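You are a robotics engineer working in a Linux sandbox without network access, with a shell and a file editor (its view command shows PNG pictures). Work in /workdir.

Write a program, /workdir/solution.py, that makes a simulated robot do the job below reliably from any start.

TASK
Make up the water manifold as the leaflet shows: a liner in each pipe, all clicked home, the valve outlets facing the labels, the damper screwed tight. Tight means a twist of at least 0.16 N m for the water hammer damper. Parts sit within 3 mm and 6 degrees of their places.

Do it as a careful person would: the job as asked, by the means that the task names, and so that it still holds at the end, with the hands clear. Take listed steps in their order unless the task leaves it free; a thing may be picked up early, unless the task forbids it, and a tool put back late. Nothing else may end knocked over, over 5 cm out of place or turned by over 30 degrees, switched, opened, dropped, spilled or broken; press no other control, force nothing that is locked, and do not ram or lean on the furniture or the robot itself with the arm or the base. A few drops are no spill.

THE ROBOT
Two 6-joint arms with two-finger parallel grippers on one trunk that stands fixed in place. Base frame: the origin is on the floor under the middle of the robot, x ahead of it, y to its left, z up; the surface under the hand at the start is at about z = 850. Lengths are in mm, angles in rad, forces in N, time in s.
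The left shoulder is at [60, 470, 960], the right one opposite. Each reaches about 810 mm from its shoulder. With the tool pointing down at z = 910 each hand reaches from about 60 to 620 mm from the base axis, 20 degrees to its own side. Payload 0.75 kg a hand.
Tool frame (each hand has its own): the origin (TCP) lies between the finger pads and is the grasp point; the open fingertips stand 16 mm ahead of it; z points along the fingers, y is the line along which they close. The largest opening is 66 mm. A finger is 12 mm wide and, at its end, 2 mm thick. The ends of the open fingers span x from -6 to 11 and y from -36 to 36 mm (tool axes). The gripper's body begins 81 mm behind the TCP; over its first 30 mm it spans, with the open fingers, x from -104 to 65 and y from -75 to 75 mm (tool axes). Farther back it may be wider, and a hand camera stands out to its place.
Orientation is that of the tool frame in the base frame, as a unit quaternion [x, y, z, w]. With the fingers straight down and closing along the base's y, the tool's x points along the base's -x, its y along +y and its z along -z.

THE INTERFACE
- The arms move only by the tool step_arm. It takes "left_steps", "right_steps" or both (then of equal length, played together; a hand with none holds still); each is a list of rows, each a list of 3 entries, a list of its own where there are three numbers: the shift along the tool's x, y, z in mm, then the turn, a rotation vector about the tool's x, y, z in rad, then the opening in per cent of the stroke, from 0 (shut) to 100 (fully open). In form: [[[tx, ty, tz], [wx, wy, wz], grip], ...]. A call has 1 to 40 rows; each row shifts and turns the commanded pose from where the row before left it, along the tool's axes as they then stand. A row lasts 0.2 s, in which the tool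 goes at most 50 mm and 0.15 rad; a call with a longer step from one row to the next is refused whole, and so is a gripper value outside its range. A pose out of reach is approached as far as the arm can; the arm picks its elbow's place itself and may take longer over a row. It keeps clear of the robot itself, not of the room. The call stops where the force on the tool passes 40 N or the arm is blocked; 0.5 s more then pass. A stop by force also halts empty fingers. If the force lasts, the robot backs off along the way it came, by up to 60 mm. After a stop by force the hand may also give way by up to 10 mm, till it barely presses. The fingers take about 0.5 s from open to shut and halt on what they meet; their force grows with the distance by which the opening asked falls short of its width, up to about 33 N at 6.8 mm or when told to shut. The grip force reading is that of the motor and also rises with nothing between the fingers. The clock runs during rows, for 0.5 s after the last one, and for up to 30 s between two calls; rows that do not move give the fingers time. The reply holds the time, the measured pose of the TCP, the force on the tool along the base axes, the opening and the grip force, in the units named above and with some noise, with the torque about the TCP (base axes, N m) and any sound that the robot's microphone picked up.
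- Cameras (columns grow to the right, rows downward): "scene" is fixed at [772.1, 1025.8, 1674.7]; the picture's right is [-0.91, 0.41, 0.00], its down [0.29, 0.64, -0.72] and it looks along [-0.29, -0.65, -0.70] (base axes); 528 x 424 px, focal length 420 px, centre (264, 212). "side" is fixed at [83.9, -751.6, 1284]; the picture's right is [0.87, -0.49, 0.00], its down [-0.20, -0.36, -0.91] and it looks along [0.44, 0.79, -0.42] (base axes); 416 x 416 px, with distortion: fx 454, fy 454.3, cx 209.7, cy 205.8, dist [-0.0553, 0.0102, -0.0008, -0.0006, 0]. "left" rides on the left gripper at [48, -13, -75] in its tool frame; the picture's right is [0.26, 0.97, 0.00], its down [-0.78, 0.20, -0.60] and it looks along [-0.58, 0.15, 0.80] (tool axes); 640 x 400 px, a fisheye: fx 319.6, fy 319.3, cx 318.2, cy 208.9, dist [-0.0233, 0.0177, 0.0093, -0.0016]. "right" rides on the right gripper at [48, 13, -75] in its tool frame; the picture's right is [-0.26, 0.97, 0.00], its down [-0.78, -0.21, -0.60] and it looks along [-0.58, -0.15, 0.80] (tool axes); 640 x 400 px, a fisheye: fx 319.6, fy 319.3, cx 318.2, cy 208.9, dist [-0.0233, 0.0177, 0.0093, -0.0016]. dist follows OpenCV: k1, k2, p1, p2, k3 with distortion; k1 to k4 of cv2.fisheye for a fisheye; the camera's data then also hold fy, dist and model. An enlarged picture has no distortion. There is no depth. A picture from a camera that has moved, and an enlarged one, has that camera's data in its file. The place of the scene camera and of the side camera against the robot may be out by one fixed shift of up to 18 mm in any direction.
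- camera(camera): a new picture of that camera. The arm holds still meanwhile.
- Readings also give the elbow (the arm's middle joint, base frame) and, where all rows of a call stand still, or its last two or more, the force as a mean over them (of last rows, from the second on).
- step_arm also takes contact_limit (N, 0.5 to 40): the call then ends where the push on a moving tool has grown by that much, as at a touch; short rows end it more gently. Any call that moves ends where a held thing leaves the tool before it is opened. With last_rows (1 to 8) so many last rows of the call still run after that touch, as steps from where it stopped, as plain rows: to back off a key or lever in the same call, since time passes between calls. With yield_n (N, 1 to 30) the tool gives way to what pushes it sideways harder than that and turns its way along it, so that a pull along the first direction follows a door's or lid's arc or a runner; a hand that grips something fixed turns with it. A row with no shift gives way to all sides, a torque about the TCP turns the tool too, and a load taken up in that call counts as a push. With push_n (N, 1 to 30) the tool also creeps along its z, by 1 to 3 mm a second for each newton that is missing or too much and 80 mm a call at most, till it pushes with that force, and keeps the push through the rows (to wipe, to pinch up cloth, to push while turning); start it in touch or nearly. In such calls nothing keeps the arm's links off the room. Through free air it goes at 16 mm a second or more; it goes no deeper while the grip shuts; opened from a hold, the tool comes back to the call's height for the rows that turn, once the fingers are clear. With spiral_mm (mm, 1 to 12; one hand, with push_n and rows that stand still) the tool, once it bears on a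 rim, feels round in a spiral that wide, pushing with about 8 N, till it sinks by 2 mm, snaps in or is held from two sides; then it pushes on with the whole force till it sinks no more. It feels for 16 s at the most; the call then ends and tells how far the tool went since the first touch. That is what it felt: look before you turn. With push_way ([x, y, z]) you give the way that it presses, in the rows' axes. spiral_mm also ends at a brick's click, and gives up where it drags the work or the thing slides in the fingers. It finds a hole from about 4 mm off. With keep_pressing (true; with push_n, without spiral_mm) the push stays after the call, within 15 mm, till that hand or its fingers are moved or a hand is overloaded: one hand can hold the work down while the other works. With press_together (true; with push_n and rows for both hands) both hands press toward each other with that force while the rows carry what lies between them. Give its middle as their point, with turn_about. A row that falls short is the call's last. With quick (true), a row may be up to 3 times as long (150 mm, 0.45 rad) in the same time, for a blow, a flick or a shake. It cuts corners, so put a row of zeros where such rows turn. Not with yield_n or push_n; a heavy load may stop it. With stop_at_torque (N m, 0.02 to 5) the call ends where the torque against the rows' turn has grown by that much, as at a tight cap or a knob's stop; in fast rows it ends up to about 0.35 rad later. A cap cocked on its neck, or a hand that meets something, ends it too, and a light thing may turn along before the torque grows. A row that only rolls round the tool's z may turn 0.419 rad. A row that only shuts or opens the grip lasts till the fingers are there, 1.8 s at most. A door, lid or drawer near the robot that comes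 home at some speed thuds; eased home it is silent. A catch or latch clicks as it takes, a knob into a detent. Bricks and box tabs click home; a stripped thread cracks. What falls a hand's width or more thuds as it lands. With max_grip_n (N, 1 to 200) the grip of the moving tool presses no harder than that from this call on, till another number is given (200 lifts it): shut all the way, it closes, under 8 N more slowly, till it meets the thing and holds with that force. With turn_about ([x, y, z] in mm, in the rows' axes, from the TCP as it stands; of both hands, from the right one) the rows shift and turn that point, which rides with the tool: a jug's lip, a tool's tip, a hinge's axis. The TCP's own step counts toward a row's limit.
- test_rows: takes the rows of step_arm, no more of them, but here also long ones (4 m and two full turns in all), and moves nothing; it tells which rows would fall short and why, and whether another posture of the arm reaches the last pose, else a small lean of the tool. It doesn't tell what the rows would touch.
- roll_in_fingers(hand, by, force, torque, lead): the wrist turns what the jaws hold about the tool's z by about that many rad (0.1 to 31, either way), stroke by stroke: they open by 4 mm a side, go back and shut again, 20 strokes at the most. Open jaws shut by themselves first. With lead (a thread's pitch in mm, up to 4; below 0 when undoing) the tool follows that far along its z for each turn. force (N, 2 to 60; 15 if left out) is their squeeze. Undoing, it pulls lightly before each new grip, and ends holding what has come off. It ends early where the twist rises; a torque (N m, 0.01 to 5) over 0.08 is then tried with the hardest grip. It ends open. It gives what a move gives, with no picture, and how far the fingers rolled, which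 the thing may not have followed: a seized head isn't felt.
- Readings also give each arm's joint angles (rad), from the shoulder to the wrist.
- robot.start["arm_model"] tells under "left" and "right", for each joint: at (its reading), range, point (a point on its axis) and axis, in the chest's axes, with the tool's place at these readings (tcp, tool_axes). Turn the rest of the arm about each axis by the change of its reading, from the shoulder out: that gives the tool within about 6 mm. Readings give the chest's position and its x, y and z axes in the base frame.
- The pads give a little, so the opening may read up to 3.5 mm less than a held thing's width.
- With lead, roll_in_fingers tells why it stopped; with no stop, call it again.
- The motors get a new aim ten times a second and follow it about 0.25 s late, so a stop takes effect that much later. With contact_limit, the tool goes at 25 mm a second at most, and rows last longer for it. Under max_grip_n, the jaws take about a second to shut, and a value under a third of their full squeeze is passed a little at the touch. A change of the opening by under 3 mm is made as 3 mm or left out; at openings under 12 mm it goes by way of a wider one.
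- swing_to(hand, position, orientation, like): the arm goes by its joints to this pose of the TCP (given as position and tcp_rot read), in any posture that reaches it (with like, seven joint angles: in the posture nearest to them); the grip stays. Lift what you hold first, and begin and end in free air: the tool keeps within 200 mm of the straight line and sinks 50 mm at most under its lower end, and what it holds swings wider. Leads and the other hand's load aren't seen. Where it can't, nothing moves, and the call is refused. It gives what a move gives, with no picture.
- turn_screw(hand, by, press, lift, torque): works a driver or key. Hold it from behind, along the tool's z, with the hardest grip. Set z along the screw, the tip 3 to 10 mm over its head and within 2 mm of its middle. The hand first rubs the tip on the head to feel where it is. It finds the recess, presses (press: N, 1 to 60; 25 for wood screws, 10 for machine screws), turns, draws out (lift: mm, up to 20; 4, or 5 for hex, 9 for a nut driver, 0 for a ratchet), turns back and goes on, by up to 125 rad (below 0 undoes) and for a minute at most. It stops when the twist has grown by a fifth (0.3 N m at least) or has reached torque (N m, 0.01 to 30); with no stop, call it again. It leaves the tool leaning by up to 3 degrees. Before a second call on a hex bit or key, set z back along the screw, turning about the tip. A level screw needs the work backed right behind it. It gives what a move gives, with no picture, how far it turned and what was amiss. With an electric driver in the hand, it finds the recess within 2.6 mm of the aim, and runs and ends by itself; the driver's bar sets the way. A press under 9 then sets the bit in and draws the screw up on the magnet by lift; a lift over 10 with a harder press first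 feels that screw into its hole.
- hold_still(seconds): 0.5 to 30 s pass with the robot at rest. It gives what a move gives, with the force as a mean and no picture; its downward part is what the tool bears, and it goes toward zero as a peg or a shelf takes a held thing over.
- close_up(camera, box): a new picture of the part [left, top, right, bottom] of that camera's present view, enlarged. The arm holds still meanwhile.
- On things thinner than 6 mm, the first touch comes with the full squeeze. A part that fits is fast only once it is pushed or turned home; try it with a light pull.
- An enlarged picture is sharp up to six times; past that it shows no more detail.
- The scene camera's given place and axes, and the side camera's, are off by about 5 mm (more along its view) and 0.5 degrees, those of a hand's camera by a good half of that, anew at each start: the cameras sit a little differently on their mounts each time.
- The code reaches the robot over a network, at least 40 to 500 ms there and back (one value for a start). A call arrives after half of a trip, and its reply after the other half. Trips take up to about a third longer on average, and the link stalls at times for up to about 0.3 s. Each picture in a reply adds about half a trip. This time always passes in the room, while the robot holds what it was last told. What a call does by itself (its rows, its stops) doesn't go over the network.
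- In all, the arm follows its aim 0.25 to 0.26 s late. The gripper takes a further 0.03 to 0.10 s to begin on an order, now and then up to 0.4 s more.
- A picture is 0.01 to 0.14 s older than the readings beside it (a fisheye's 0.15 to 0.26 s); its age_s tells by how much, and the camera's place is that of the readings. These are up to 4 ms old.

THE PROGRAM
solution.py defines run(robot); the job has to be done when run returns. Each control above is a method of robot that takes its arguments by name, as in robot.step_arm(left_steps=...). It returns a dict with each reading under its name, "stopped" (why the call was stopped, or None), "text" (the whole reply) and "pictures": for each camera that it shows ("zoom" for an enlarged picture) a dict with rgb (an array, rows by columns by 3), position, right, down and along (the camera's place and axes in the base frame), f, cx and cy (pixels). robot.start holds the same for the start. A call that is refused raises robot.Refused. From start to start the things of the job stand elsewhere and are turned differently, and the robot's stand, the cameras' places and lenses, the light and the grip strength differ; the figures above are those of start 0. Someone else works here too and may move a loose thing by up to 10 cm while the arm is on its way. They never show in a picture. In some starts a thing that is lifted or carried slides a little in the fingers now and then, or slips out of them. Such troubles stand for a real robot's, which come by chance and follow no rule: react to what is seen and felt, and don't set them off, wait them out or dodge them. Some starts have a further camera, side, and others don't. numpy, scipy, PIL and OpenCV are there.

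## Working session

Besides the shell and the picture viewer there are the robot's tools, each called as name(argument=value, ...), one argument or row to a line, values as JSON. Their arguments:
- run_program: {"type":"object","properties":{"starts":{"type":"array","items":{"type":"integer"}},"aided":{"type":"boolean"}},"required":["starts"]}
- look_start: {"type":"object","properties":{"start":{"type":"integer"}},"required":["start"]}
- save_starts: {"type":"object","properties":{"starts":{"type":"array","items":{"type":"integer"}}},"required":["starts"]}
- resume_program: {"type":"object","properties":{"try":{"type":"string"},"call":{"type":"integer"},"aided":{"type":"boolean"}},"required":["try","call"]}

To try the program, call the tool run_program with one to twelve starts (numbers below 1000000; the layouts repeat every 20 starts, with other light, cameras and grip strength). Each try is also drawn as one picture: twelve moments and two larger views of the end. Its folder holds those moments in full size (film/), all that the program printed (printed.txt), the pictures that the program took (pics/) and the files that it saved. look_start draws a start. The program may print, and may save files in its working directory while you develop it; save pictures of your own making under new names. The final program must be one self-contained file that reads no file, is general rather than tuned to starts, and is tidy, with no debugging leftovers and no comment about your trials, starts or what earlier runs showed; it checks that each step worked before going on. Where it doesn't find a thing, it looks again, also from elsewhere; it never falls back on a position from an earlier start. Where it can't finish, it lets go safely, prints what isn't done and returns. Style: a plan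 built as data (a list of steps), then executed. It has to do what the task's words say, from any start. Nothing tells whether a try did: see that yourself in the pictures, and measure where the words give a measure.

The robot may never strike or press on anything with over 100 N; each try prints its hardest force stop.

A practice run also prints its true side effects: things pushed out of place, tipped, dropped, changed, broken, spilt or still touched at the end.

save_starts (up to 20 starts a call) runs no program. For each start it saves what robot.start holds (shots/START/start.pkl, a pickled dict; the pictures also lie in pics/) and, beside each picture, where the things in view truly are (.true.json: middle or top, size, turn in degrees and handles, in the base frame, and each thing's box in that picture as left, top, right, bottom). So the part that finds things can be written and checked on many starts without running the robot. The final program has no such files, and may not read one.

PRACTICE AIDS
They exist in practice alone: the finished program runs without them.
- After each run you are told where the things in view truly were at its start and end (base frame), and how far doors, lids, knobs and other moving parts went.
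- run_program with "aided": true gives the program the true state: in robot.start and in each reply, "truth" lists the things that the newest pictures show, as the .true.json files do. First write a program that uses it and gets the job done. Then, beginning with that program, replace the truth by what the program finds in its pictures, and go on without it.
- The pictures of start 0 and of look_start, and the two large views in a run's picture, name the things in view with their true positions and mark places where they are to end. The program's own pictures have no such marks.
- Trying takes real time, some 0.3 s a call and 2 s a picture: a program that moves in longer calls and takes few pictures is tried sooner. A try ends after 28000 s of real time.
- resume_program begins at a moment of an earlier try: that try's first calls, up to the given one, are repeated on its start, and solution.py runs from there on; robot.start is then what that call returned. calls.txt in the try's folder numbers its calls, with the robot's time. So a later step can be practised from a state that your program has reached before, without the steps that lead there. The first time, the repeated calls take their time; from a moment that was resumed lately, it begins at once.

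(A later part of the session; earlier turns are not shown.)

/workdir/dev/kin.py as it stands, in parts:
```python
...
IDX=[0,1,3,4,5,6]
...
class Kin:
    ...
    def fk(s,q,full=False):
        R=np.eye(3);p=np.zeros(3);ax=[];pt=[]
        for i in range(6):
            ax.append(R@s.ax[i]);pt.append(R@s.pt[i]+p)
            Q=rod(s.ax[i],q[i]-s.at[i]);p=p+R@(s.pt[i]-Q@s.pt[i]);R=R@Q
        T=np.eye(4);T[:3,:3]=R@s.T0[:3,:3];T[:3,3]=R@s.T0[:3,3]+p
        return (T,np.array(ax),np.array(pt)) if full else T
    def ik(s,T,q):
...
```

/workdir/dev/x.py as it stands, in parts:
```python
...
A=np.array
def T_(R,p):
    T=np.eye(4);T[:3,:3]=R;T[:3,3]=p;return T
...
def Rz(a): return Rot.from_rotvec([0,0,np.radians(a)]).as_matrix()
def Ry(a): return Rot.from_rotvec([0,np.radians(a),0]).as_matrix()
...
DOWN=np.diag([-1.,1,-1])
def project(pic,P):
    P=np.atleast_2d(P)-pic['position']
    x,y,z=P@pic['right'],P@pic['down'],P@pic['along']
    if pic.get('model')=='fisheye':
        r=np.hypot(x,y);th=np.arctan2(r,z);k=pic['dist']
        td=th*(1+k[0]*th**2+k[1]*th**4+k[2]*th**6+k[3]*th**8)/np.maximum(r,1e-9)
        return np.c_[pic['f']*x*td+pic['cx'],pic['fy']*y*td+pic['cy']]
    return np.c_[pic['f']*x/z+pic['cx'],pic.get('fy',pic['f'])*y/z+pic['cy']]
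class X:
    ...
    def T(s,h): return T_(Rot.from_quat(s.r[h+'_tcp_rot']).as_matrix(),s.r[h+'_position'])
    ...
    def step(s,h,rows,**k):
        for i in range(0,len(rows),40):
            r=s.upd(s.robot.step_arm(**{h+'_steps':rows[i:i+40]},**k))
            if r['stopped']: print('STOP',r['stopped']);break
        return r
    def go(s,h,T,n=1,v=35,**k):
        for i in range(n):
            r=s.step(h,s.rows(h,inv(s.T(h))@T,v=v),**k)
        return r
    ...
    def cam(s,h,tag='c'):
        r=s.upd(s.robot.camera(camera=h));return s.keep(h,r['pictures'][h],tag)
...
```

```bash
cd /workdir; python3 - <<'EOF'
import json
for s in range(20):
    if s==4: continue
    d={}
    for c in ['scene','left','right','side']:
        for th in json.load(open(f'shots/{s}/pics/000_{c}.true.json'))['things']: d[(th['name'],tuple(th['centre']))]=th
    for t in d.values():
        exp={'appliance valve':90,'pipe stub':90,'stop end':88}.get(t['name'],0)
        if t['tilt']!=exp or t['centre'][0]>530: print(s,t['name'],t['centre'],t['yaw'],t['tilt'],t['foot_top_z'])
EOF
cat > solution.py <<'EOF'
import sys; sys.path.insert(0,'/workdir/dev')
from x import *
from kin import *
def run(robot):
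    x=X(robot)
    pickle.dump({k:v for k,v in robot.start.items() if k!='pictures'},open('start.pkl','wb'))
    rng=np.random.default_rng(1)
    for h,o,sg in (('left','right',1),('right','left',-1)):
        K=Kin(robot.start,h)
        x.go(o,T_(DOWN,[300,-sg*400,1150]))
        n=0
        while n<36:
            p=A([rng.uniform(220,480),rng.uniform(-80,300) if sg>0 else rng.uniform(-350,120),rng.uniform(1020,1120)])
            tilt=rng.choice([0,0,25,45]);az=rng.uniform(-180,180);yaw=rng.uniform(-80,80)
            R=Rz(az)@Ry(tilt)@Rz(-az+yaw)@DOWN
            if (R@A([-.58,0,.8]))[2]>-.5: continue
            q=A(x.r[h+'_joint angles'])[IDX];T0=x.T(h);ok=True
            rv=Rot.from_matrix(T0[:3,:3].T@R).as_rotvec()
            for a in np.linspace(0,1,9)[1:]:
                q2=K.ik(T_(T0[:3,:3]@Rot.from_rotvec(rv*a).as_matrix(),T0[:3,3]*(1-a)+a*p),q)
                if q2 is None or np.abs(q2-q).max()>.6 or q2[4]<.4 or q2[2]<.35: ok=False;break
                q=q2
            if not ok: continue
            x.go(h,T_(R,p));x.step(h,[[[0,0,0],[0,0,0],100]]);x.cam(h);n+=1
        x.go(h,T_(DOWN,[300,sg*250,1100]))
EOF
```

```text
3 pipe liner [542.0, 445.0, 863.0] -81.0 0 [850.0, 877.0]
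3 pipe stub [541.0, 510.0, 857.0] -97.0 90 [850.0, 865.0]
7 pipe liner [425.0, 306.0, 856.0] -169.0 85 [845.0, 867.0]
7 appliance valve [399.0, -216.0, 881.0] -46.0 0 [850.0, 911.0]
8 appliance valve [304.0, -169.0, 881.0] -49.0 0 [850.0, 911.0]
11 pipe liner [348.0, 264.0, 856.0] 0.0 85 [845.0, 867.0]
14 pipe stub [259.0, 452.0, 885.0] -89.0 0 [856.0, 914.0]
16 pipe liner [541.0, 267.0, 863.0] -3.0 0 [850.0, 877.0]
16 pipe stub [314.0, 503.0, 885.0] -90.0 0 [856.0, 914.0]
17 pipe liner [625.0, 321.0, 863.0] -59.0 0 [850.0, 877.0]
```

run_program(
  starts=[0,9],
)

```text
start 0: the program ran to its end; ended at 278 s after 220 calls; force stops 0; side effects: none; picture: runs/006_start0/film.png
truly, at the start (base frame, mm): brass manifold middle [319.0, 145.0, 887.0], turned -95.0 degrees; pipe liner middle [410.0, 156.0, 863.0], turned 29.0 degrees; pipe liner middle [405.0, 259.0, 863.0], turned -145.0 degrees; pipe liner middle [503.0, 159.0, 863.0], turned -51.0 degrees; pipe liner middle [464.0, 165.0, 863.0], turned 20.0 degrees; short pipe middle [352.0, 403.0, 898.0], turned -90.0 degrees; appliance valve middle [409.0, -61.0, 862.0], turned 99.0 degrees; blue handwheel middle [414.0, 95.0, 861.0], turned 179.0 degrees; long pipe middle [396.0, 403.0, 920.0], turned -90.0 degrees; appliance valve middle [282.0, -184.0, 862.0], turned 71.0 degrees; green handwheel middle [320.0, -373.0, 861.0], turned -109.0 degrees; short pipe middle [308.0, 403.0, 898.0], turned -90.0 degrees; appliance valve middle [376.0, -290.0, 862.0], turned 98.0 degrees; yellow handwheel middle [304.0, -86.0, 861.0], turned 0.0 degrees; pipe stub middle [418.0, 309.0, 857.0], turned 179.0 degrees; stop end middle [387.0, -374.0, 862.0], turned 106.0 degrees
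truly, at the end (base frame, mm): brass manifold middle [319.0, 145.0, 887.0], turned -95.0 degrees; pipe liner middle [410.0, 156.0, 863.0], turned 29.0 degrees; pipe liner middle [405.0, 259.0, 863.0], turned -145.0 degrees; pipe liner middle [503.0, 159.0, 863.0], turned -51.0 degrees; pipe liner middle [464.0, 165.0, 863.0], turned 20.0 degrees; short pipe middle [352.0, 403.0, 898.0], turned -90.0 degrees; appliance valve middle [409.0, -61.0, 862.0], turned 99.0 degrees; blue handwheel middle [414.0, 95.0, 861.0], turned 179.0 degrees; long pipe middle [396.0, 403.0, 920.0], turned -90.0 degrees; appliance valve middle [282.0, -184.0, 862.0], turned 71.0 degrees; green handwheel middle [320.0, -373.0, 861.0], turned -109.0 degrees; short pipe middle [308.0, 403.0, 898.0], turned -90.0 degrees; appliance valve middle [376.0, -290.0, 862.0], turned 98.0 degrees; yellow handwheel middle [304.0, -86.0, 861.0], turned 0.0 degrees; pipe stub middle [418.0, 309.0, 857.0], turned 179.0 degrees; stop end middle [387.0, -374.0, 862.0], turned 106.0 degrees

start 9: the program ran to its end; ended at 289 s after 220 calls; force stops 0; side effects: none; picture: runs/006_start9/film.png
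truly, at the start (base frame, mm): brass manifold middle [335.0, 130.0, 887.0], turned -90.0 degrees; pipe liner middle [440.0, 190.0, 863.0], turned -72.0 degrees; pipe liner middle [433.0, 63.0, 863.0], turned -161.0 degrees; pipe liner middle [257.0, 188.0, 863.0], turned -77.0 degrees; pipe liner middle [353.0, 433.0, 863.0], turned 114.0 degrees; short pipe middle [352.0, 403.0, 898.0], turned -90.0 degrees; appliance valve middle [243.0, 60.0, 862.0], turned 96.0 degrees; blue handwheel middle [324.0, -103.0, 861.0], turned -13.0 degrees; long pipe middle [396.0, 403.0, 920.0], turned -90.0 degrees; appliance valve middle [412.0, -95.0, 862.0], turned -23.0 degrees; green handwheel middle [261.0, -201.0, 861.0], turned 169.0 degrees; short pipe middle [308.0, 403.0, 898.0], turned -90.0 degrees; appliance valve middle [309.0, -390.0, 862.0], turned 159.0 degrees; yellow handwheel middle [254.0, -82.0, 861.0], turned 123.0 degrees; pipe stub middle [439.0, 346.0, 857.0], turned -6.0 degrees; stop end middle [419.0, -194.0, 862.0], turned -13.0 degrees
truly, at the end (base frame, mm): brass manifold middle [335.0, 130.0, 887.0], turned -90.0 degrees; pipe liner middle [440.0, 190.0, 863.0], turned -72.0 degrees; pipe liner middle [433.0, 63.0, 863.0], turned -161.0 degrees; pipe liner middle [257.0, 188.0, 863.0], turned -77.0 degrees; pipe liner middle [353.0, 433.0, 863.0], turned 114.0 degrees; short pipe middle [352.0, 403.0, 898.0], turned -90.0 degrees; appliance valve middle [243.0, 60.0, 862.0], turned 96.0 degrees; blue handwheel middle [324.0, -103.0, 861.0], turned -13.0 degrees; long pipe middle [396.0, 403.0, 920.0], turned -90.0 degrees; appliance valve middle [412.0, -95.0, 862.0], turned -23.0 degrees; green handwheel middle [261.0, -201.0, 861.0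], turned 169.0 degrees; short pipe middle [308.0, 403.0, 898.0], turned -90.0 degrees; appliance valve middle [309.0, -390.0, 862.0], turned 159.0 degrees; yellow handwheel middle [254.0, -82.0, 861.0], turned 123.0 degrees; pipe stub middle [439.0, 346.0, 857.0], turned -6.0 degrees; stop end middle [419.0, -194.0, 862.0], turned -13.0 degrees
```

```bash
cd /workdir; cat > dev/sfm.py <<'EOF'
import sys,pickle,cv2,numpy as np,json
sys.path.insert(0,'/workdir/dev')
from x import *
from scipy.optimize import least_squares
from scipy.sparse import lil_matrix,coo_matrix
import scipy.sparse as sp, scipy.sparse.linalg as spl
def rays(p,uv):
    x=(uv[:,0]-p['cx'])/p['f'];y=(uv[:,1]-p['cy'])/p.get('fy',p['f'])
    if p.get('model')=='fisheye':
        td=np.hypot(x,y);th=td.copy();k=p['dist']
        for i in range(8): th=td/(1+k[0]*th**2+k[1]*th**4+k[2]*th**6+k[3]*th**8)
        s=np.sin(th)/np.maximum(td,1e-9);return np.c_[x*s,y*s,np.cos(th)]
    d=np.c_[x,y,np.ones(len(x))];return d/np.linalg.norm(d,axis=1)[:,None]
def camR(p): return Rot.from_matrix(np.c_[p['right'],p['down'],p['along']]).as_matrix()
d=sys.argv[1];L=pickle.load(open(d+'/log.pkl','rb'))
sift=cv2.SIFT_create(contrastThreshold=0.012)
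F=[]
# features in a top-down rectified view
for p in L:
    im=cv2.imread(f"{d}/{p['name']}.png")
    c=p['position'];hgt=c[2]-855;s=0.8
    g=np.arange(-450,450,s);gx,gy=np.meshgrid(g+c[0]+100*p['along'][0],g+c[1]+100*p['along'][1],indexing='xy')
    P=np.c_[gx.ravel(),gy.ravel(),np.full(gx.size,855.)]
    uv=project(p,P).astype(np.float32).reshape(len(g),len(g),2)
    o=cv2.remap(im,uv[...,0],uv[...,1],cv2.INTER_CUBIC)
    ok=(np.hypot(gx-c[0],gy-c[1])<1.6*hgt)&(uv[...,0]>8)&(uv[...,0]<632)&(uv[...,1]>8)&(uv[...,1]<392)
    dark=cv2.dilate(cv2.morphologyEx((im.max(2)<45).astype(np.uint8),cv2.MORPH_OPEN,np.ones((7,7))),np.ones((17,17)))
    ok&=cv2.remap(dark,uv[...,0],uv[...,1],cv2.INTER_NEAREST)==0
    kp,de=sift.detectAndCompute(cv2.cvtColor(o,cv2.COLOR_BGR2GRAY),ok.astype(np.uint8))
    keep=[i for i,k in enumerate(kp) if k.size<14];pt=A([kp[i].pt for i in keep])-0.25;de=de[keep]
    W=np.c_[gx[0,0]+pt[:,0]*s,gy[0,0]+pt[:,1]*s,np.full(len(pt),855.)]
    de=np.sqrt(de/de.sum(1,keepdims=True))
    F.append((W,rays(p,project(p,W)),de))
print([len(f[0]) for f in F])
par={}
def find(a):
    while par.setdefault(a,a)!=a: par[a]=par[par[a]];a=par[a]
    return a
for i in range(len(L)):
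    for j in range(i):
        Wi,ri,di=F[i];Wj,rj,dj=F[j]
        S=di@dj.T;S[np.linalg.norm(Wi[:,None,:2]-Wj[None,:,:2],axis=2)>90]=0
        b=S.argmax(1);s1=S.max(1);S2=S.copy();S2[np.arange(len(b)),b]=0
        m=np.where((np.sqrt(2-2*np.minimum(s1,1))<.75*np.sqrt(2-2*np.minimum(S2.max(1),1)))&(S.argmax(0)[b]==np.arange(len(b))))[0]
        if len(m)<15: continue
        H,inl=cv2.findHomography(Wi[m,:2],Wj[b[m],:2],cv2.RANSAC,3.0)
        if inl is None or inl.sum()<12: continue
        for k in m[inl[:,0]>0]: par[find((i,int(k)))]=find((j,int(b[k])))
tr={}
for a in list(par): tr.setdefault(find(a),[]).append(a)
tr=[t for t in tr.values() if len(t)>=3 and len({a[0] for a in t})==len(t)]
ci=A([a[0] for t in tr for a in t]);pi=A([n for n,t in enumerate(tr) for a in t]);ob=A([F[a[0]][1][a[1]] for t in tr for a in t])
Xp=A([np.mean([F[a[0]][0][a[1]] for a in t],0) for t in tr])
print(len(tr),len(ci),np.bincount(ci,minlength=len(L)))
R0=A([camR(p) for p in L]);C0=A([p['position'] for p in L]);R=R0.copy();C=C0.copy();N=len(L)
def skew(v):
    K=np.zeros((len(v),3,3));K[:,0,1]=-v[:,2];K[:,0,2]=v[:,1];K[:,1,0]=v[:,2];K[:,1,2]=-v[:,0];K[:,2,0]=-v[:,1];K[:,2,1]=v[:,0];return K
for it in range(40):
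    v=Xp[pi]-C[ci];n=np.linalg.norm(v,axis=1);u=v/n[:,None];o=np.einsum('nij,nj->ni',R[ci],ob)
    r=(u-o)*320;e=np.linalg.norm(r,axis=1);sc=max(.5,20*.7**it);w=1/np.sqrt(1+(e/sc)**2)
    Ju=(np.eye(3)-u[:,:,None]*u[:,None,:])/n[:,None,None]*320
    J=np.concatenate([skew(o)*320,-Ju,Ju],2)*w[:,None,None]
    cols=np.c_[ci[:,None]*6+np.arange(6),6*N+pi[:,None]*3+np.arange(3)]
    Jm=coo_matrix((J.ravel(),(np.repeat(np.arange(3*len(ci)),9),np.repeat(cols,3,0).ravel())),shape=(3*len(ci),6*N+3*len(Xp))).tocsr()
    pw=np.r_[np.tile([1/.2]*3+[1/50]*3,N),np.tile([0,0,1/(10 if it<10 else 300)],len(Xp))]*.3
    pr=np.r_[np.c_[Rot.from_matrix(R@R0.transpose(0,2,1)).as_rotvec(),C-C0].ravel(),(Xp-[0,0,850]).ravel()]
    dx=spl.spsolve((Jm.T@Jm+sp.diags(pw**2+1e-7)).tocsc(),-(Jm.T@(r*w[:,None]).ravel()+pw**2*pr))
    dc=dx[:6*N].reshape(N,6);R=Rot.from_rotvec(dc[:,:3]).as_matrix()@R;C+=dc[:,3:];Xp+=dx[6*N:].reshape(-1,3)
print('median err',np.median(e))
z=Xp[:,2];co=A([0,0,np.median(z)])
for t in (20,10,5,2,1,1,1):
    m=np.abs(np.c_[Xp[:,:2],np.ones(len(z))]@co-z)<t;co=np.linalg.lstsq(np.c_[Xp[m,:2],np.ones(m.sum())],z[m],rcond=None)[0]
print('plane',co,m.sum())
nrm=A([-co[0],-co[1],1]);nrm/=np.linalg.norm(nrm);Q=Rot.from_rotvec(np.cross(nrm,[0,0,1])).as_matrix();o=A([350,0,co@[350,0,1]])
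f=lambda P:(P-o)@Q.T+[350,0,850]
pickle.dump(dict(R=Q@R,C=f(C),R0=R0,C0=C0,X=f(Xp),n=np.bincount(ci[e<1],minlength=N)),open(d+'/ba.pkl','wb'))
EOF
python3 dev/sfm.py runs/006_start0 & python3 dev/sfm.py runs/006_start9; wait
```

```text
Still running in the background as job /tmp/bash_jobs.1000/5bb5216b2862 (pid 1333).
```

```bash
cat /tmp/bash_jobs.1000/5bb5216b2862/{stdout,stderr,rc} 2>&1 | cut -c1-700; ps aux | grep sfm | head; ls /workdir/runs/006_start*/ba.pkl
```

```text
[596, 1262, 961, 1171, 1008, 1231, 909, 1054, 1275, 1100, 756, 1048, 1387, 937, 523, 1318, 1177, 1001, 1113, 1119, 1027, 1174, 769, 1102, 1306, 883, 460, 852, 1109, 730, 844, 1112, 1390, 1213, 997, 1253, 1910, 1295, 1948, 1676, 2415, 1991, 1564, 2171, 2221, 945, 2024, 1938, 1919, 2369, 2075, 1163, 830, 1851, 3125, 2829, 1910, 2142, 1877, 2290, 1957, 2436, 1452, 2160, 1092, 2181, 1823, 2367, 1609, 1091, 1971, 2514]
3513 19919 [136 285 224 312 130 349 151 242 439 407 106 156 416 309  92 333 346 197
 280 323 260 318 182 224 354 169  67 228 313 165 221 297 454 381 248 387
 167 208 348 310 436 319 180 339 304 211 356 264 328 339 254 110 171 343
 639 438 282 182 171 344 288 288 209 356 118 337 299 275 169 133 443 460]
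median err 0.27323490880955487
plane [-3.21021388e-02  7.57258228e-03  8.62854501e+02] 323
[1110, 2795, 2357, 2820, 2554, 2048, 1856, 2029, 2683, 1935, 1815, 3133, 2472, 1948, 984, 2714, 2489, 2116, 2641, 2095, 2254, 2543, 1796, 2375, 2698, 1702, 581, 1870, 2281, 1560, 1508, 1709, 2415, 2338, 1662, 2549, 2204, 1675, 2030, 1702, 2196, 2070, 1771, 2510, 2381, 1015, 2075, 1498, 2071, 2134, 2485, 1471, 1104, 1923, 3509, 3182, 2031, 2466, 2255, 2403, 1948, 2518, 1734, 2086, 1358, 2915, 2101, 2833, 1918, 1259, 2169, 2733]
4350 24329 [153 470 337 406 158 412 179 266 586 505 168 261 423 444 155 367 552 226
 447 438 386 516 243 331 521 275  76 296 463 196 270 299 506 535 228 601
 168 208 431 350 409 342 225 475 384 195 313 180 353 282 236 221 210 336
 687 566 298 187 273 393 232 359 221 230 174 605 368 274 192 199 515 543]
median err 0.2719655931092582
plane [-3.23199221e-02  9.27735267e-03  8.61785558e+02] 409
0
agent     1480  0.0  0.0   4320  2612 ?        S    19:56   0:00 grep sfm
/workdir/runs/006_start0/ba.pkl
/workdir/runs/006_start9/ba.pkl
```

```bash
cd /workdir; cat > dev/an1.py <<'EOF'
import sys,pickle,numpy as np
sys.path.insert(0,'/workdir/dev')
from x import *
from kin import *
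np.set_printoptions(linewidth=200,suppress=True,precision=2)
d=sys.argv[1];B=pickle.load(open(d+'/ba.pkl','rb'));L=pickle.load(open(d+'/log.pkl','rb'))
X=B['X'];rng=np.random.default_rng(0);best=(0,)
for i in range(3000):
    s=X[rng.choice(len(X),3,replace=False)];n=np.cross(s[1]-s[0],s[2]-s[0]);n/=np.linalg.norm(n)+1e-9
    m=np.abs((X-s[0])@n)<.6
    if m.sum()>best[0]: best=(m.sum(),m)
m=best[1]
for t in (1,.7,.7):
    co=np.linalg.lstsq(np.c_[X[m,:2],np.ones(m.sum())],X[m,2],rcond=None)[0];m=np.abs(np.c_[X[:,:2],np.ones(len(X))]@co-X[:,2])<t
print(co,m.sum())
nrm=A([-co[0],-co[1],1]);nrm/=np.linalg.norm(nrm);Q=Rot.from_rotvec(np.cross(nrm,[0,0,1])).as_matrix();o=A([350,0,co@[350,0,1]])
f=lambda P:(P-o)@Q.T+[350,0,850]
B.update(R=Q@B['R'],C=f(B['C']),X=f(X));pickle.dump(B,open(d+'/ba.pkl','wb'))
print(np.histogram(B['X'][:,2],np.arange(840,900,2))[0])
for i in list(range(0,14))+list(range(36,46)):
    l=L[i];h=l['hand'];Rt=Rot.from_quat(l['read'][h+'_tcp_rot']).as_matrix();p=A(l['read'][h+'_position'])
    E=B['R'][i]@B['R0'][i].T;e=Rot.from_matrix(E).as_rotvec()
    tcp=B['C'][i]+E@(p-B['C0'][i])
    print(h[0],A(l['read'][h+'_joint angles'])[IDX],'rot',np.degrees(e),'tool',np.degrees(Rt.T@e),'dtcp',(tcp-p).round(1))
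EOF
python3 dev/an1.py runs/006_start0
```

```text
[  0.03  -0.01 833.36] 968
[ 14  30  64 176 859 940 263 129  87  88  81  88 109 194 617  75  55  24  38  38  15  11  17  36  53 133  13  15  11]
l [ 0.74  0.41  1.28 -0.35  2.15  0.44] rot [ 1.97  0.94 -0.15] tool [-1.8   1.23  0.18] dtcp [-6.6 -1.5 12.5]
l [ 0.56 -0.05  1.45 -0.01  1.76 -0.07] rot [ 2.64  0.41 -0.76] tool [-1.91  1.87  0.75] dtcp [-8.9  6.7  8.8]
l [0.72 0.55 0.56 0.   2.02 0.6 ] rot [ 2.3  -0.16 -0.11] tool [-2.3   0.11  0.12] dtcp [-5.9  4.7  7.3]
l [1.05 0.   1.44 0.   1.71 0.39] rot [ 2.07 -0.94 -0.88] tool [-2.21  0.53  0.86] dtcp [-3.   2.6  8.6]
l [0.53 0.43 0.78 0.01 1.92 1.27] rot [ 2.78 -0.07 -0.41] tool [-2.01 -1.91  0.42] dtcp [-7.   4.4  6.8]
l [ 1.05  0.33  1.22 -0.01  1.59  0.72] rot [ 2.09 -1.17 -1.2 ] tool [-2.35 -0.44  1.21] dtcp [-2.   0.6  7. ]
l [0.41 0.47 1.09 0.76 1.81 1.37] rot [ 1.89 -1.33 -1.79] tool [-1.41 -2.34  1.06] dtcp [-5.   3.4  1.8]
l [ 0.62  0.43  1.02  0.01  1.73 -0.45] rot [ 2.54  0.4  -0.95] tool [-0.89  2.44  0.87] dtcp [-4.8  7.8  6.5]
l [ 1.13  0.47  0.92 -0.02  1.74  1.33] rot [ 2.09 -1.5  -0.71] tool [-1.72 -1.88  0.78] dtcp [-0.4 -1.5  7.5]
l [ 0.89 -0.25  1.9   0.52  0.87  0.74] rot [ 2.28 -2.41 -1.82] tool [-2.04 -0.54  3.14] dtcp [-7.4 -1.3  1.1]
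l [ 0.74 -0.31  1.9   0.01  1.54  1.71] rot [ 2.89 -0.7  -1.34] tool [-1.06 -2.76  1.37] dtcp [-7.   1.8  7.9]
l [ 0.6  -0.13  1.65  0.01  1.64  0.66] rot [ 2.66 -0.12 -1.09] tool [-2.66 -0.28  1.07] dtcp [-8.9  4.9  7.8]
l [ 0.87  0.13  1.41 -0.    1.61  0.88] rot [ 2.41 -0.8  -1.18] tool [-2.41 -0.83  1.18] dtcp [-4.1  2.3  7.3]
l [ 0.93 -0.26  1.86  0.55  0.96  0.59] rot [ 2.03 -2.56 -1.73] tool [-2.12 -0.3   3.01] dtcp [-7.  -0.3  1. ]
r [ 0.46  0.32  1.01 -0.    1.81  0.31] rot [-3.37 -1.46 -1.74] tool [ 3.54 -0.97  1.75] dtcp [ 7.3 -4.7  6.4]
r [0.29 0.22 1.38 0.   1.55 0.58] rot [-3.67 -0.99 -0.89] tool [ 3.23 -1.98  0.93] dtcp [ 9.  -5.9  5.6]
r [0.95 0.48 1.06 0.55 1.04 2.13] rot [-2.71  0.09  0.22] tool [ 0.8  -2.6   0.05] dtcp [-9.4 -1.9 -1.5]
r [0.99 0.49 1.08 0.37 1.33 0.87] rot [-2.95 -1.39 -0.53] tool [ 2.99 -1.36  0.4 ] dtcp [-4.1 -7.3 -1.5]
r [0.97 0.51 0.9  0.42 1.63 1.49] rot [-3.46 -1.5  -0.95] tool [ 1.92 -3.1   1.38] dtcp [-3.1 -6.4 -0.2]
r [ 0.66  0.31  1.08  0.01  1.77 -0.41] rot [-2.92 -2.02 -1.54] tool [3.14 1.6  1.6 ] dtcp [ 8.2 -5.3  5.7]
r [0.72 0.39 0.98 0.01 1.76 1.73] rot [-3.05 -1.91 -1.65] tool [-0.01 -3.62  1.6 ] dtcp [ 2.1 -1.6  5.2]
r [ 0.94  0.39  1.06 -0.01  1.71  0.95] rot [-2.48 -2.69 -1.35] tool [ 2.46 -2.69  1.39] dtcp [ 1.6 -5.8  5. ]
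r [0.94 0.55 0.76 0.2  1.43 2.08] rot [-2.25 -0.76 -1.37] tool [-0.12 -2.63  0.77] dtcp [-4.7 -1.6  1.8]
r [ 0.91 -0.48  2.32 -0.55  0.64  2.44] rot [-0.23 -1.14  0.69] tool [-0.92  0.06 -0.99] dtcp [ 2.4 -3.5  4.8]
```

```bash
cd /workdir; python3 dev/an1.py runs/006_start9 | head -2; cat > dev/an2.py <<'EOF'
import sys,pickle,numpy as np
sys.path.insert(0,'/workdir/dev')
from x import *
from kin import *
from scipy.optimize import least_squares
np.set_printoptions(linewidth=200,suppress=True,precision=2)
for d in sys.argv[1:]:
  B=pickle.load(open(d+'/ba.pkl','rb'));L=pickle.load(open(d+'/log.pkl','rb'));st=pickle.load(open(d+'/start.pkl','rb'))
  K={h:Kin(st,h) for h in('left','right')}
  D=[]
  for i,l in enumerate(L):
    h=l['hand'];q=A(l['read'][h+'_joint angles'])[IDX];T,ax,pt=K[h].fk(q,True)
    Rt=Rot.from_quat(l['read'][h+'_tcp_rot']).as_matrix();p=A(l['read'][h+'_position'])
    hand=p-130*Rt[:,2]
    ms=[(0.8,(pt[1]+pt[2])/2,1),(0.7,(pt[2]+pt[4])/2,2),(0.9,hand,5)]
    tau=A([sum(m*np.cross(c-pt[j],[0,0,-9.81])@ax[j]/1000 for m,c,k in ms if k>=j) for j in range(6)])
    D.append((h,q,ax,pt,tau,Rt,p))
  for mode in ('offset','offset+comp','all'):
    def res(x,dbg=False):
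        sc=1+x[0]/100;G=Rz(x[1]);r=[]
        for i,(h,q,ax,pt,tau,Rt,p) in enumerate(D):
            y=x[4:28] if h=='left' else x[28:52]
            dq=np.radians(y[:6]+(mode!='offset')*y[6:12]*tau+(mode=='all')*y[12:18]*np.tanh(tau/.1))
            C=B['C0'][i]+Rt@y[21:24]
            w=dq@ax+Rt@np.radians(y[18:21]);dc=(dq[:,None]*np.cross(ax,C-pt)).sum(0)
            Rm=G@B['R'][i];Cm=G@(B['C'][i]-[350,0,850])*sc+[350+x[2],x[3],850]
            e=Rot.from_matrix(Rm@B['R0'][i].T).as_rotvec()
            r.append(np.r_[np.degrees(e-w)*3,Cm-C-dc])
        r=A(r)
        if dbg: return r
        return np.r_[r.ravel(),x[4:]*.2]
    s=least_squares(res,np.zeros(52),loss='soft_l1');r=res(s.x,True)
    print(d,mode,'gauge',s.x[:4],'rms rot',r[:,:3].std(0)/3,'pos',r[:,3:].std(0))
    for y in (s.x[4:28],s.x[28:52]): print('   off',y[:6],'comp',y[6:12],'lash',y[12:18],'cam',y[18:24])
EOF
python3 dev/an2.py runs/006_start0 runs/006_start9
```

```text
[  0.03  -0.02 832.01] 763
[ 13  21  40 157 649 730 233 128  80  48  61  73 101 123 554  68  37  27  33  10  17   9  11  11  14 144  28   4  15]
runs/006_start0 offset gauge [-0.96 -1.3  -2.22  3.32] rms rot [0.11 0.11 0.06] pos [0.57 0.5  0.58]
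   off [ 0.59  0.34 -0.74 -2.37  2.08 -1.37] comp [ 0. -0. -0.  0. -0.  0.] lash [-0.  0. -0.  0. -0.  0.] cam [ 0.4  -0.1   0.57  2.35  0.29 -3.01]
   off [ 1.59  0.22 -0.07 -3.39  0.23  2.37] comp [-0. -0.  0. -0.  0. -0.] lash [-0.  0.  0. -0. -0.  0.] cam [ 0.18 -0.22  1.42  0.97 -1.02 -3.42]
runs/006_start0 offset+comp gauge [-0.95 -1.3  -2.23  3.29] rms rot [0.11 0.1  0.07] pos [0.55 0.48 0.54]
   off [ 0.59  0.19 -2.43 -2.36  2.13 -1.71] comp [ 0.    0.02  0.45  0.37 -0.48  0.07] lash [ 0.  0.  0.  0. -0. -0.] cam [ 0.37 -0.09  0.22  2.22 -0.09 -2.66]
   off [ 1.59  0.17 -0.97 -3.4   0.24  2.03] comp [ 0.    0.01  0.24 -0.12 -0.2  -0.16] lash [-0.  0.  0. -0.  0.  0.] cam [ 0.19 -0.21  1.75  0.9  -0.71 -3.37]
runs/006_start0 all gauge [-0.95 -1.3  -2.23  3.29] rms rot [0.11 0.1  0.06] pos [0.55 0.48 0.54]
   off [ 0.59  0.09 -1.22 -2.36  2.13 -1.74] comp [-0.    0.02  0.45  0.61 -0.96  0.06] lash [ 0.    0.09 -1.22 -0.07  0.13  0.61] cam [ 0.38 -0.08  0.18  2.22 -0.13 -2.65]
   off [ 1.59  0.09 -0.47 -3.4   0.24  2.03] comp [ 0.    0.01  0.24 -0.23 -0.09 -0.12] lash [ 0.    0.09 -0.47  0.03 -0.02 -1.21] cam [ 0.19 -0.21  1.76  0.9  -0.71 -3.37]
runs/006_start9 offset gauge [-1.76 -0.63  2.7   0.21] rms rot [0.14 0.1  0.11] pos [0.46 0.47 0.9 ]
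   off [ 1.27  0.73 -0.42 -3.01  0.05 -0.53] comp [ 0.  0. -0. -0.  0.  0.] lash [-0.  0.  0. -0. -0.  0.] cam [-0.07 -0.28  0.48 -0.86  1.38 -0.27]
   off [-0.72 -0.14  0.38  1.15  0.23  0.86] comp [-0. -0. -0.  0. -0.  0.] lash [ 0. -0.  0. -0. -0. -0.] cam [-0.22  0.02 -0.83 -3.78  1.27 -0.25]
runs/006_start9 offset+comp gauge [-1.75 -0.63  2.84  0.15] rms rot [0.14 0.09 0.1 ] pos [0.46 0.43 0.85]
   off [ 1.26  0.67 -2.5  -3.    0.07 -0.99] comp [ 0.    0.01  0.56 -0.23 -0.88  0.07] lash [-0.  0.  0.  0.  0.  0.] cam [-0.09 -0.28  0.04 -1.01  0.99 -0.22]
   off [-0.73 -0.08  0.08  1.14  0.24  0.91] comp [ 0.   -0.01  0.09 -0.22 -0.48 -0.08] lash [-0. -0.  0.  0.  0. -0.] cam [-0.22  0.   -0.89 -3.82  1.18 -0.42]
runs/006_start9 all gauge [-1.75 -0.63  2.83  0.13] rms rot [0.15 0.09 0.1 ] pos [0.46 0.43 0.85]
   off [ 1.26  0.33 -1.27 -3.    0.07 -1.04] comp [-0.    0.02  0.57  0.02 -1.53  0.04] lash [ 0.    0.33 -1.27 -0.07  0.18  0.45] cam [-0.08 -0.27 -0.01 -1.01  0.92 -0.19]
   off [-0.73 -0.04  0.04  1.14  0.24  0.91] comp [ 0.   -0.01  0.09  0.09 -0.41 -0.05] lash [ 0.   -0.04  0.04 -0.09 -0.02 -0.53] cam [-0.22  0.   -0.9  -3.81  1.17 -0.43]
```

```bash
cd /workdir; cat > dev/ortho.py <<'EOF'
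import sys,pickle,numpy as np,cv2
sys.path.insert(0,'/workdir/dev')
from x import *
d='runs/006_start9';B=pickle.load(open(d+'/ba.pkl','rb'));L=pickle.load(open(d+'/log.pkl','rb'))
G=Rz(-.63);sc=1-.0176
outs=[]
for z in (862,925):
    s=.25;u=np.arange(-180,180,s);v=np.arange(-60,60,s);U,V=np.meshgrid(u,v)
    P=np.c_[335-V.ravel(),130-U.ravel(),np.full(U.size,z)]
    acc=[]
    for i,l in enumerate(L):
        R=G@B['R'][i];C=G@(B['C'][i]-[350,0,850])*sc+[352.7,.2,850]
        p=dict(l,position=C,right=R[:,0],down=R[:,1],along=R[:,2])
        uv=project(p,P).astype(np.float32).reshape(len(v),len(u),2)
        im=cv2.imread(f"{d}/{l['name']}.png").astype(np.float32)
        o=cv2.remap(im,uv[...,0],uv[...,1],cv2.INTER_CUBIC)
        bad=(o.max(2)<25)|(np.linalg.norm(P-C,axis=1).reshape(U.shape)>330)
        o[bad]=np.nan
        if (~bad).mean()>.3: acc.append(o)
    o=np.nanmedian(acc[:24],0);o=np.nan_to_num(o).clip(0,255).astype(np.uint8)
    for k in range(-180,181,10): cv2.line(o,(int((k+180)/s),0),(int((k+180)/s),14 if k%30==0 else 6),(255,0,255))
    for k in range(-60,61,10): cv2.line(o,(0,int((k+60)/s)),(14 if k%30==0 else 6,int((k+60)/s)),(255,0,255))
    outs.append(o)
cv2.imwrite('v/m.png',np.vstack(outs))
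EOF
timeout 500 python3 dev/ortho.py 2>&1 | tail -3
```

```text
(no output)
```

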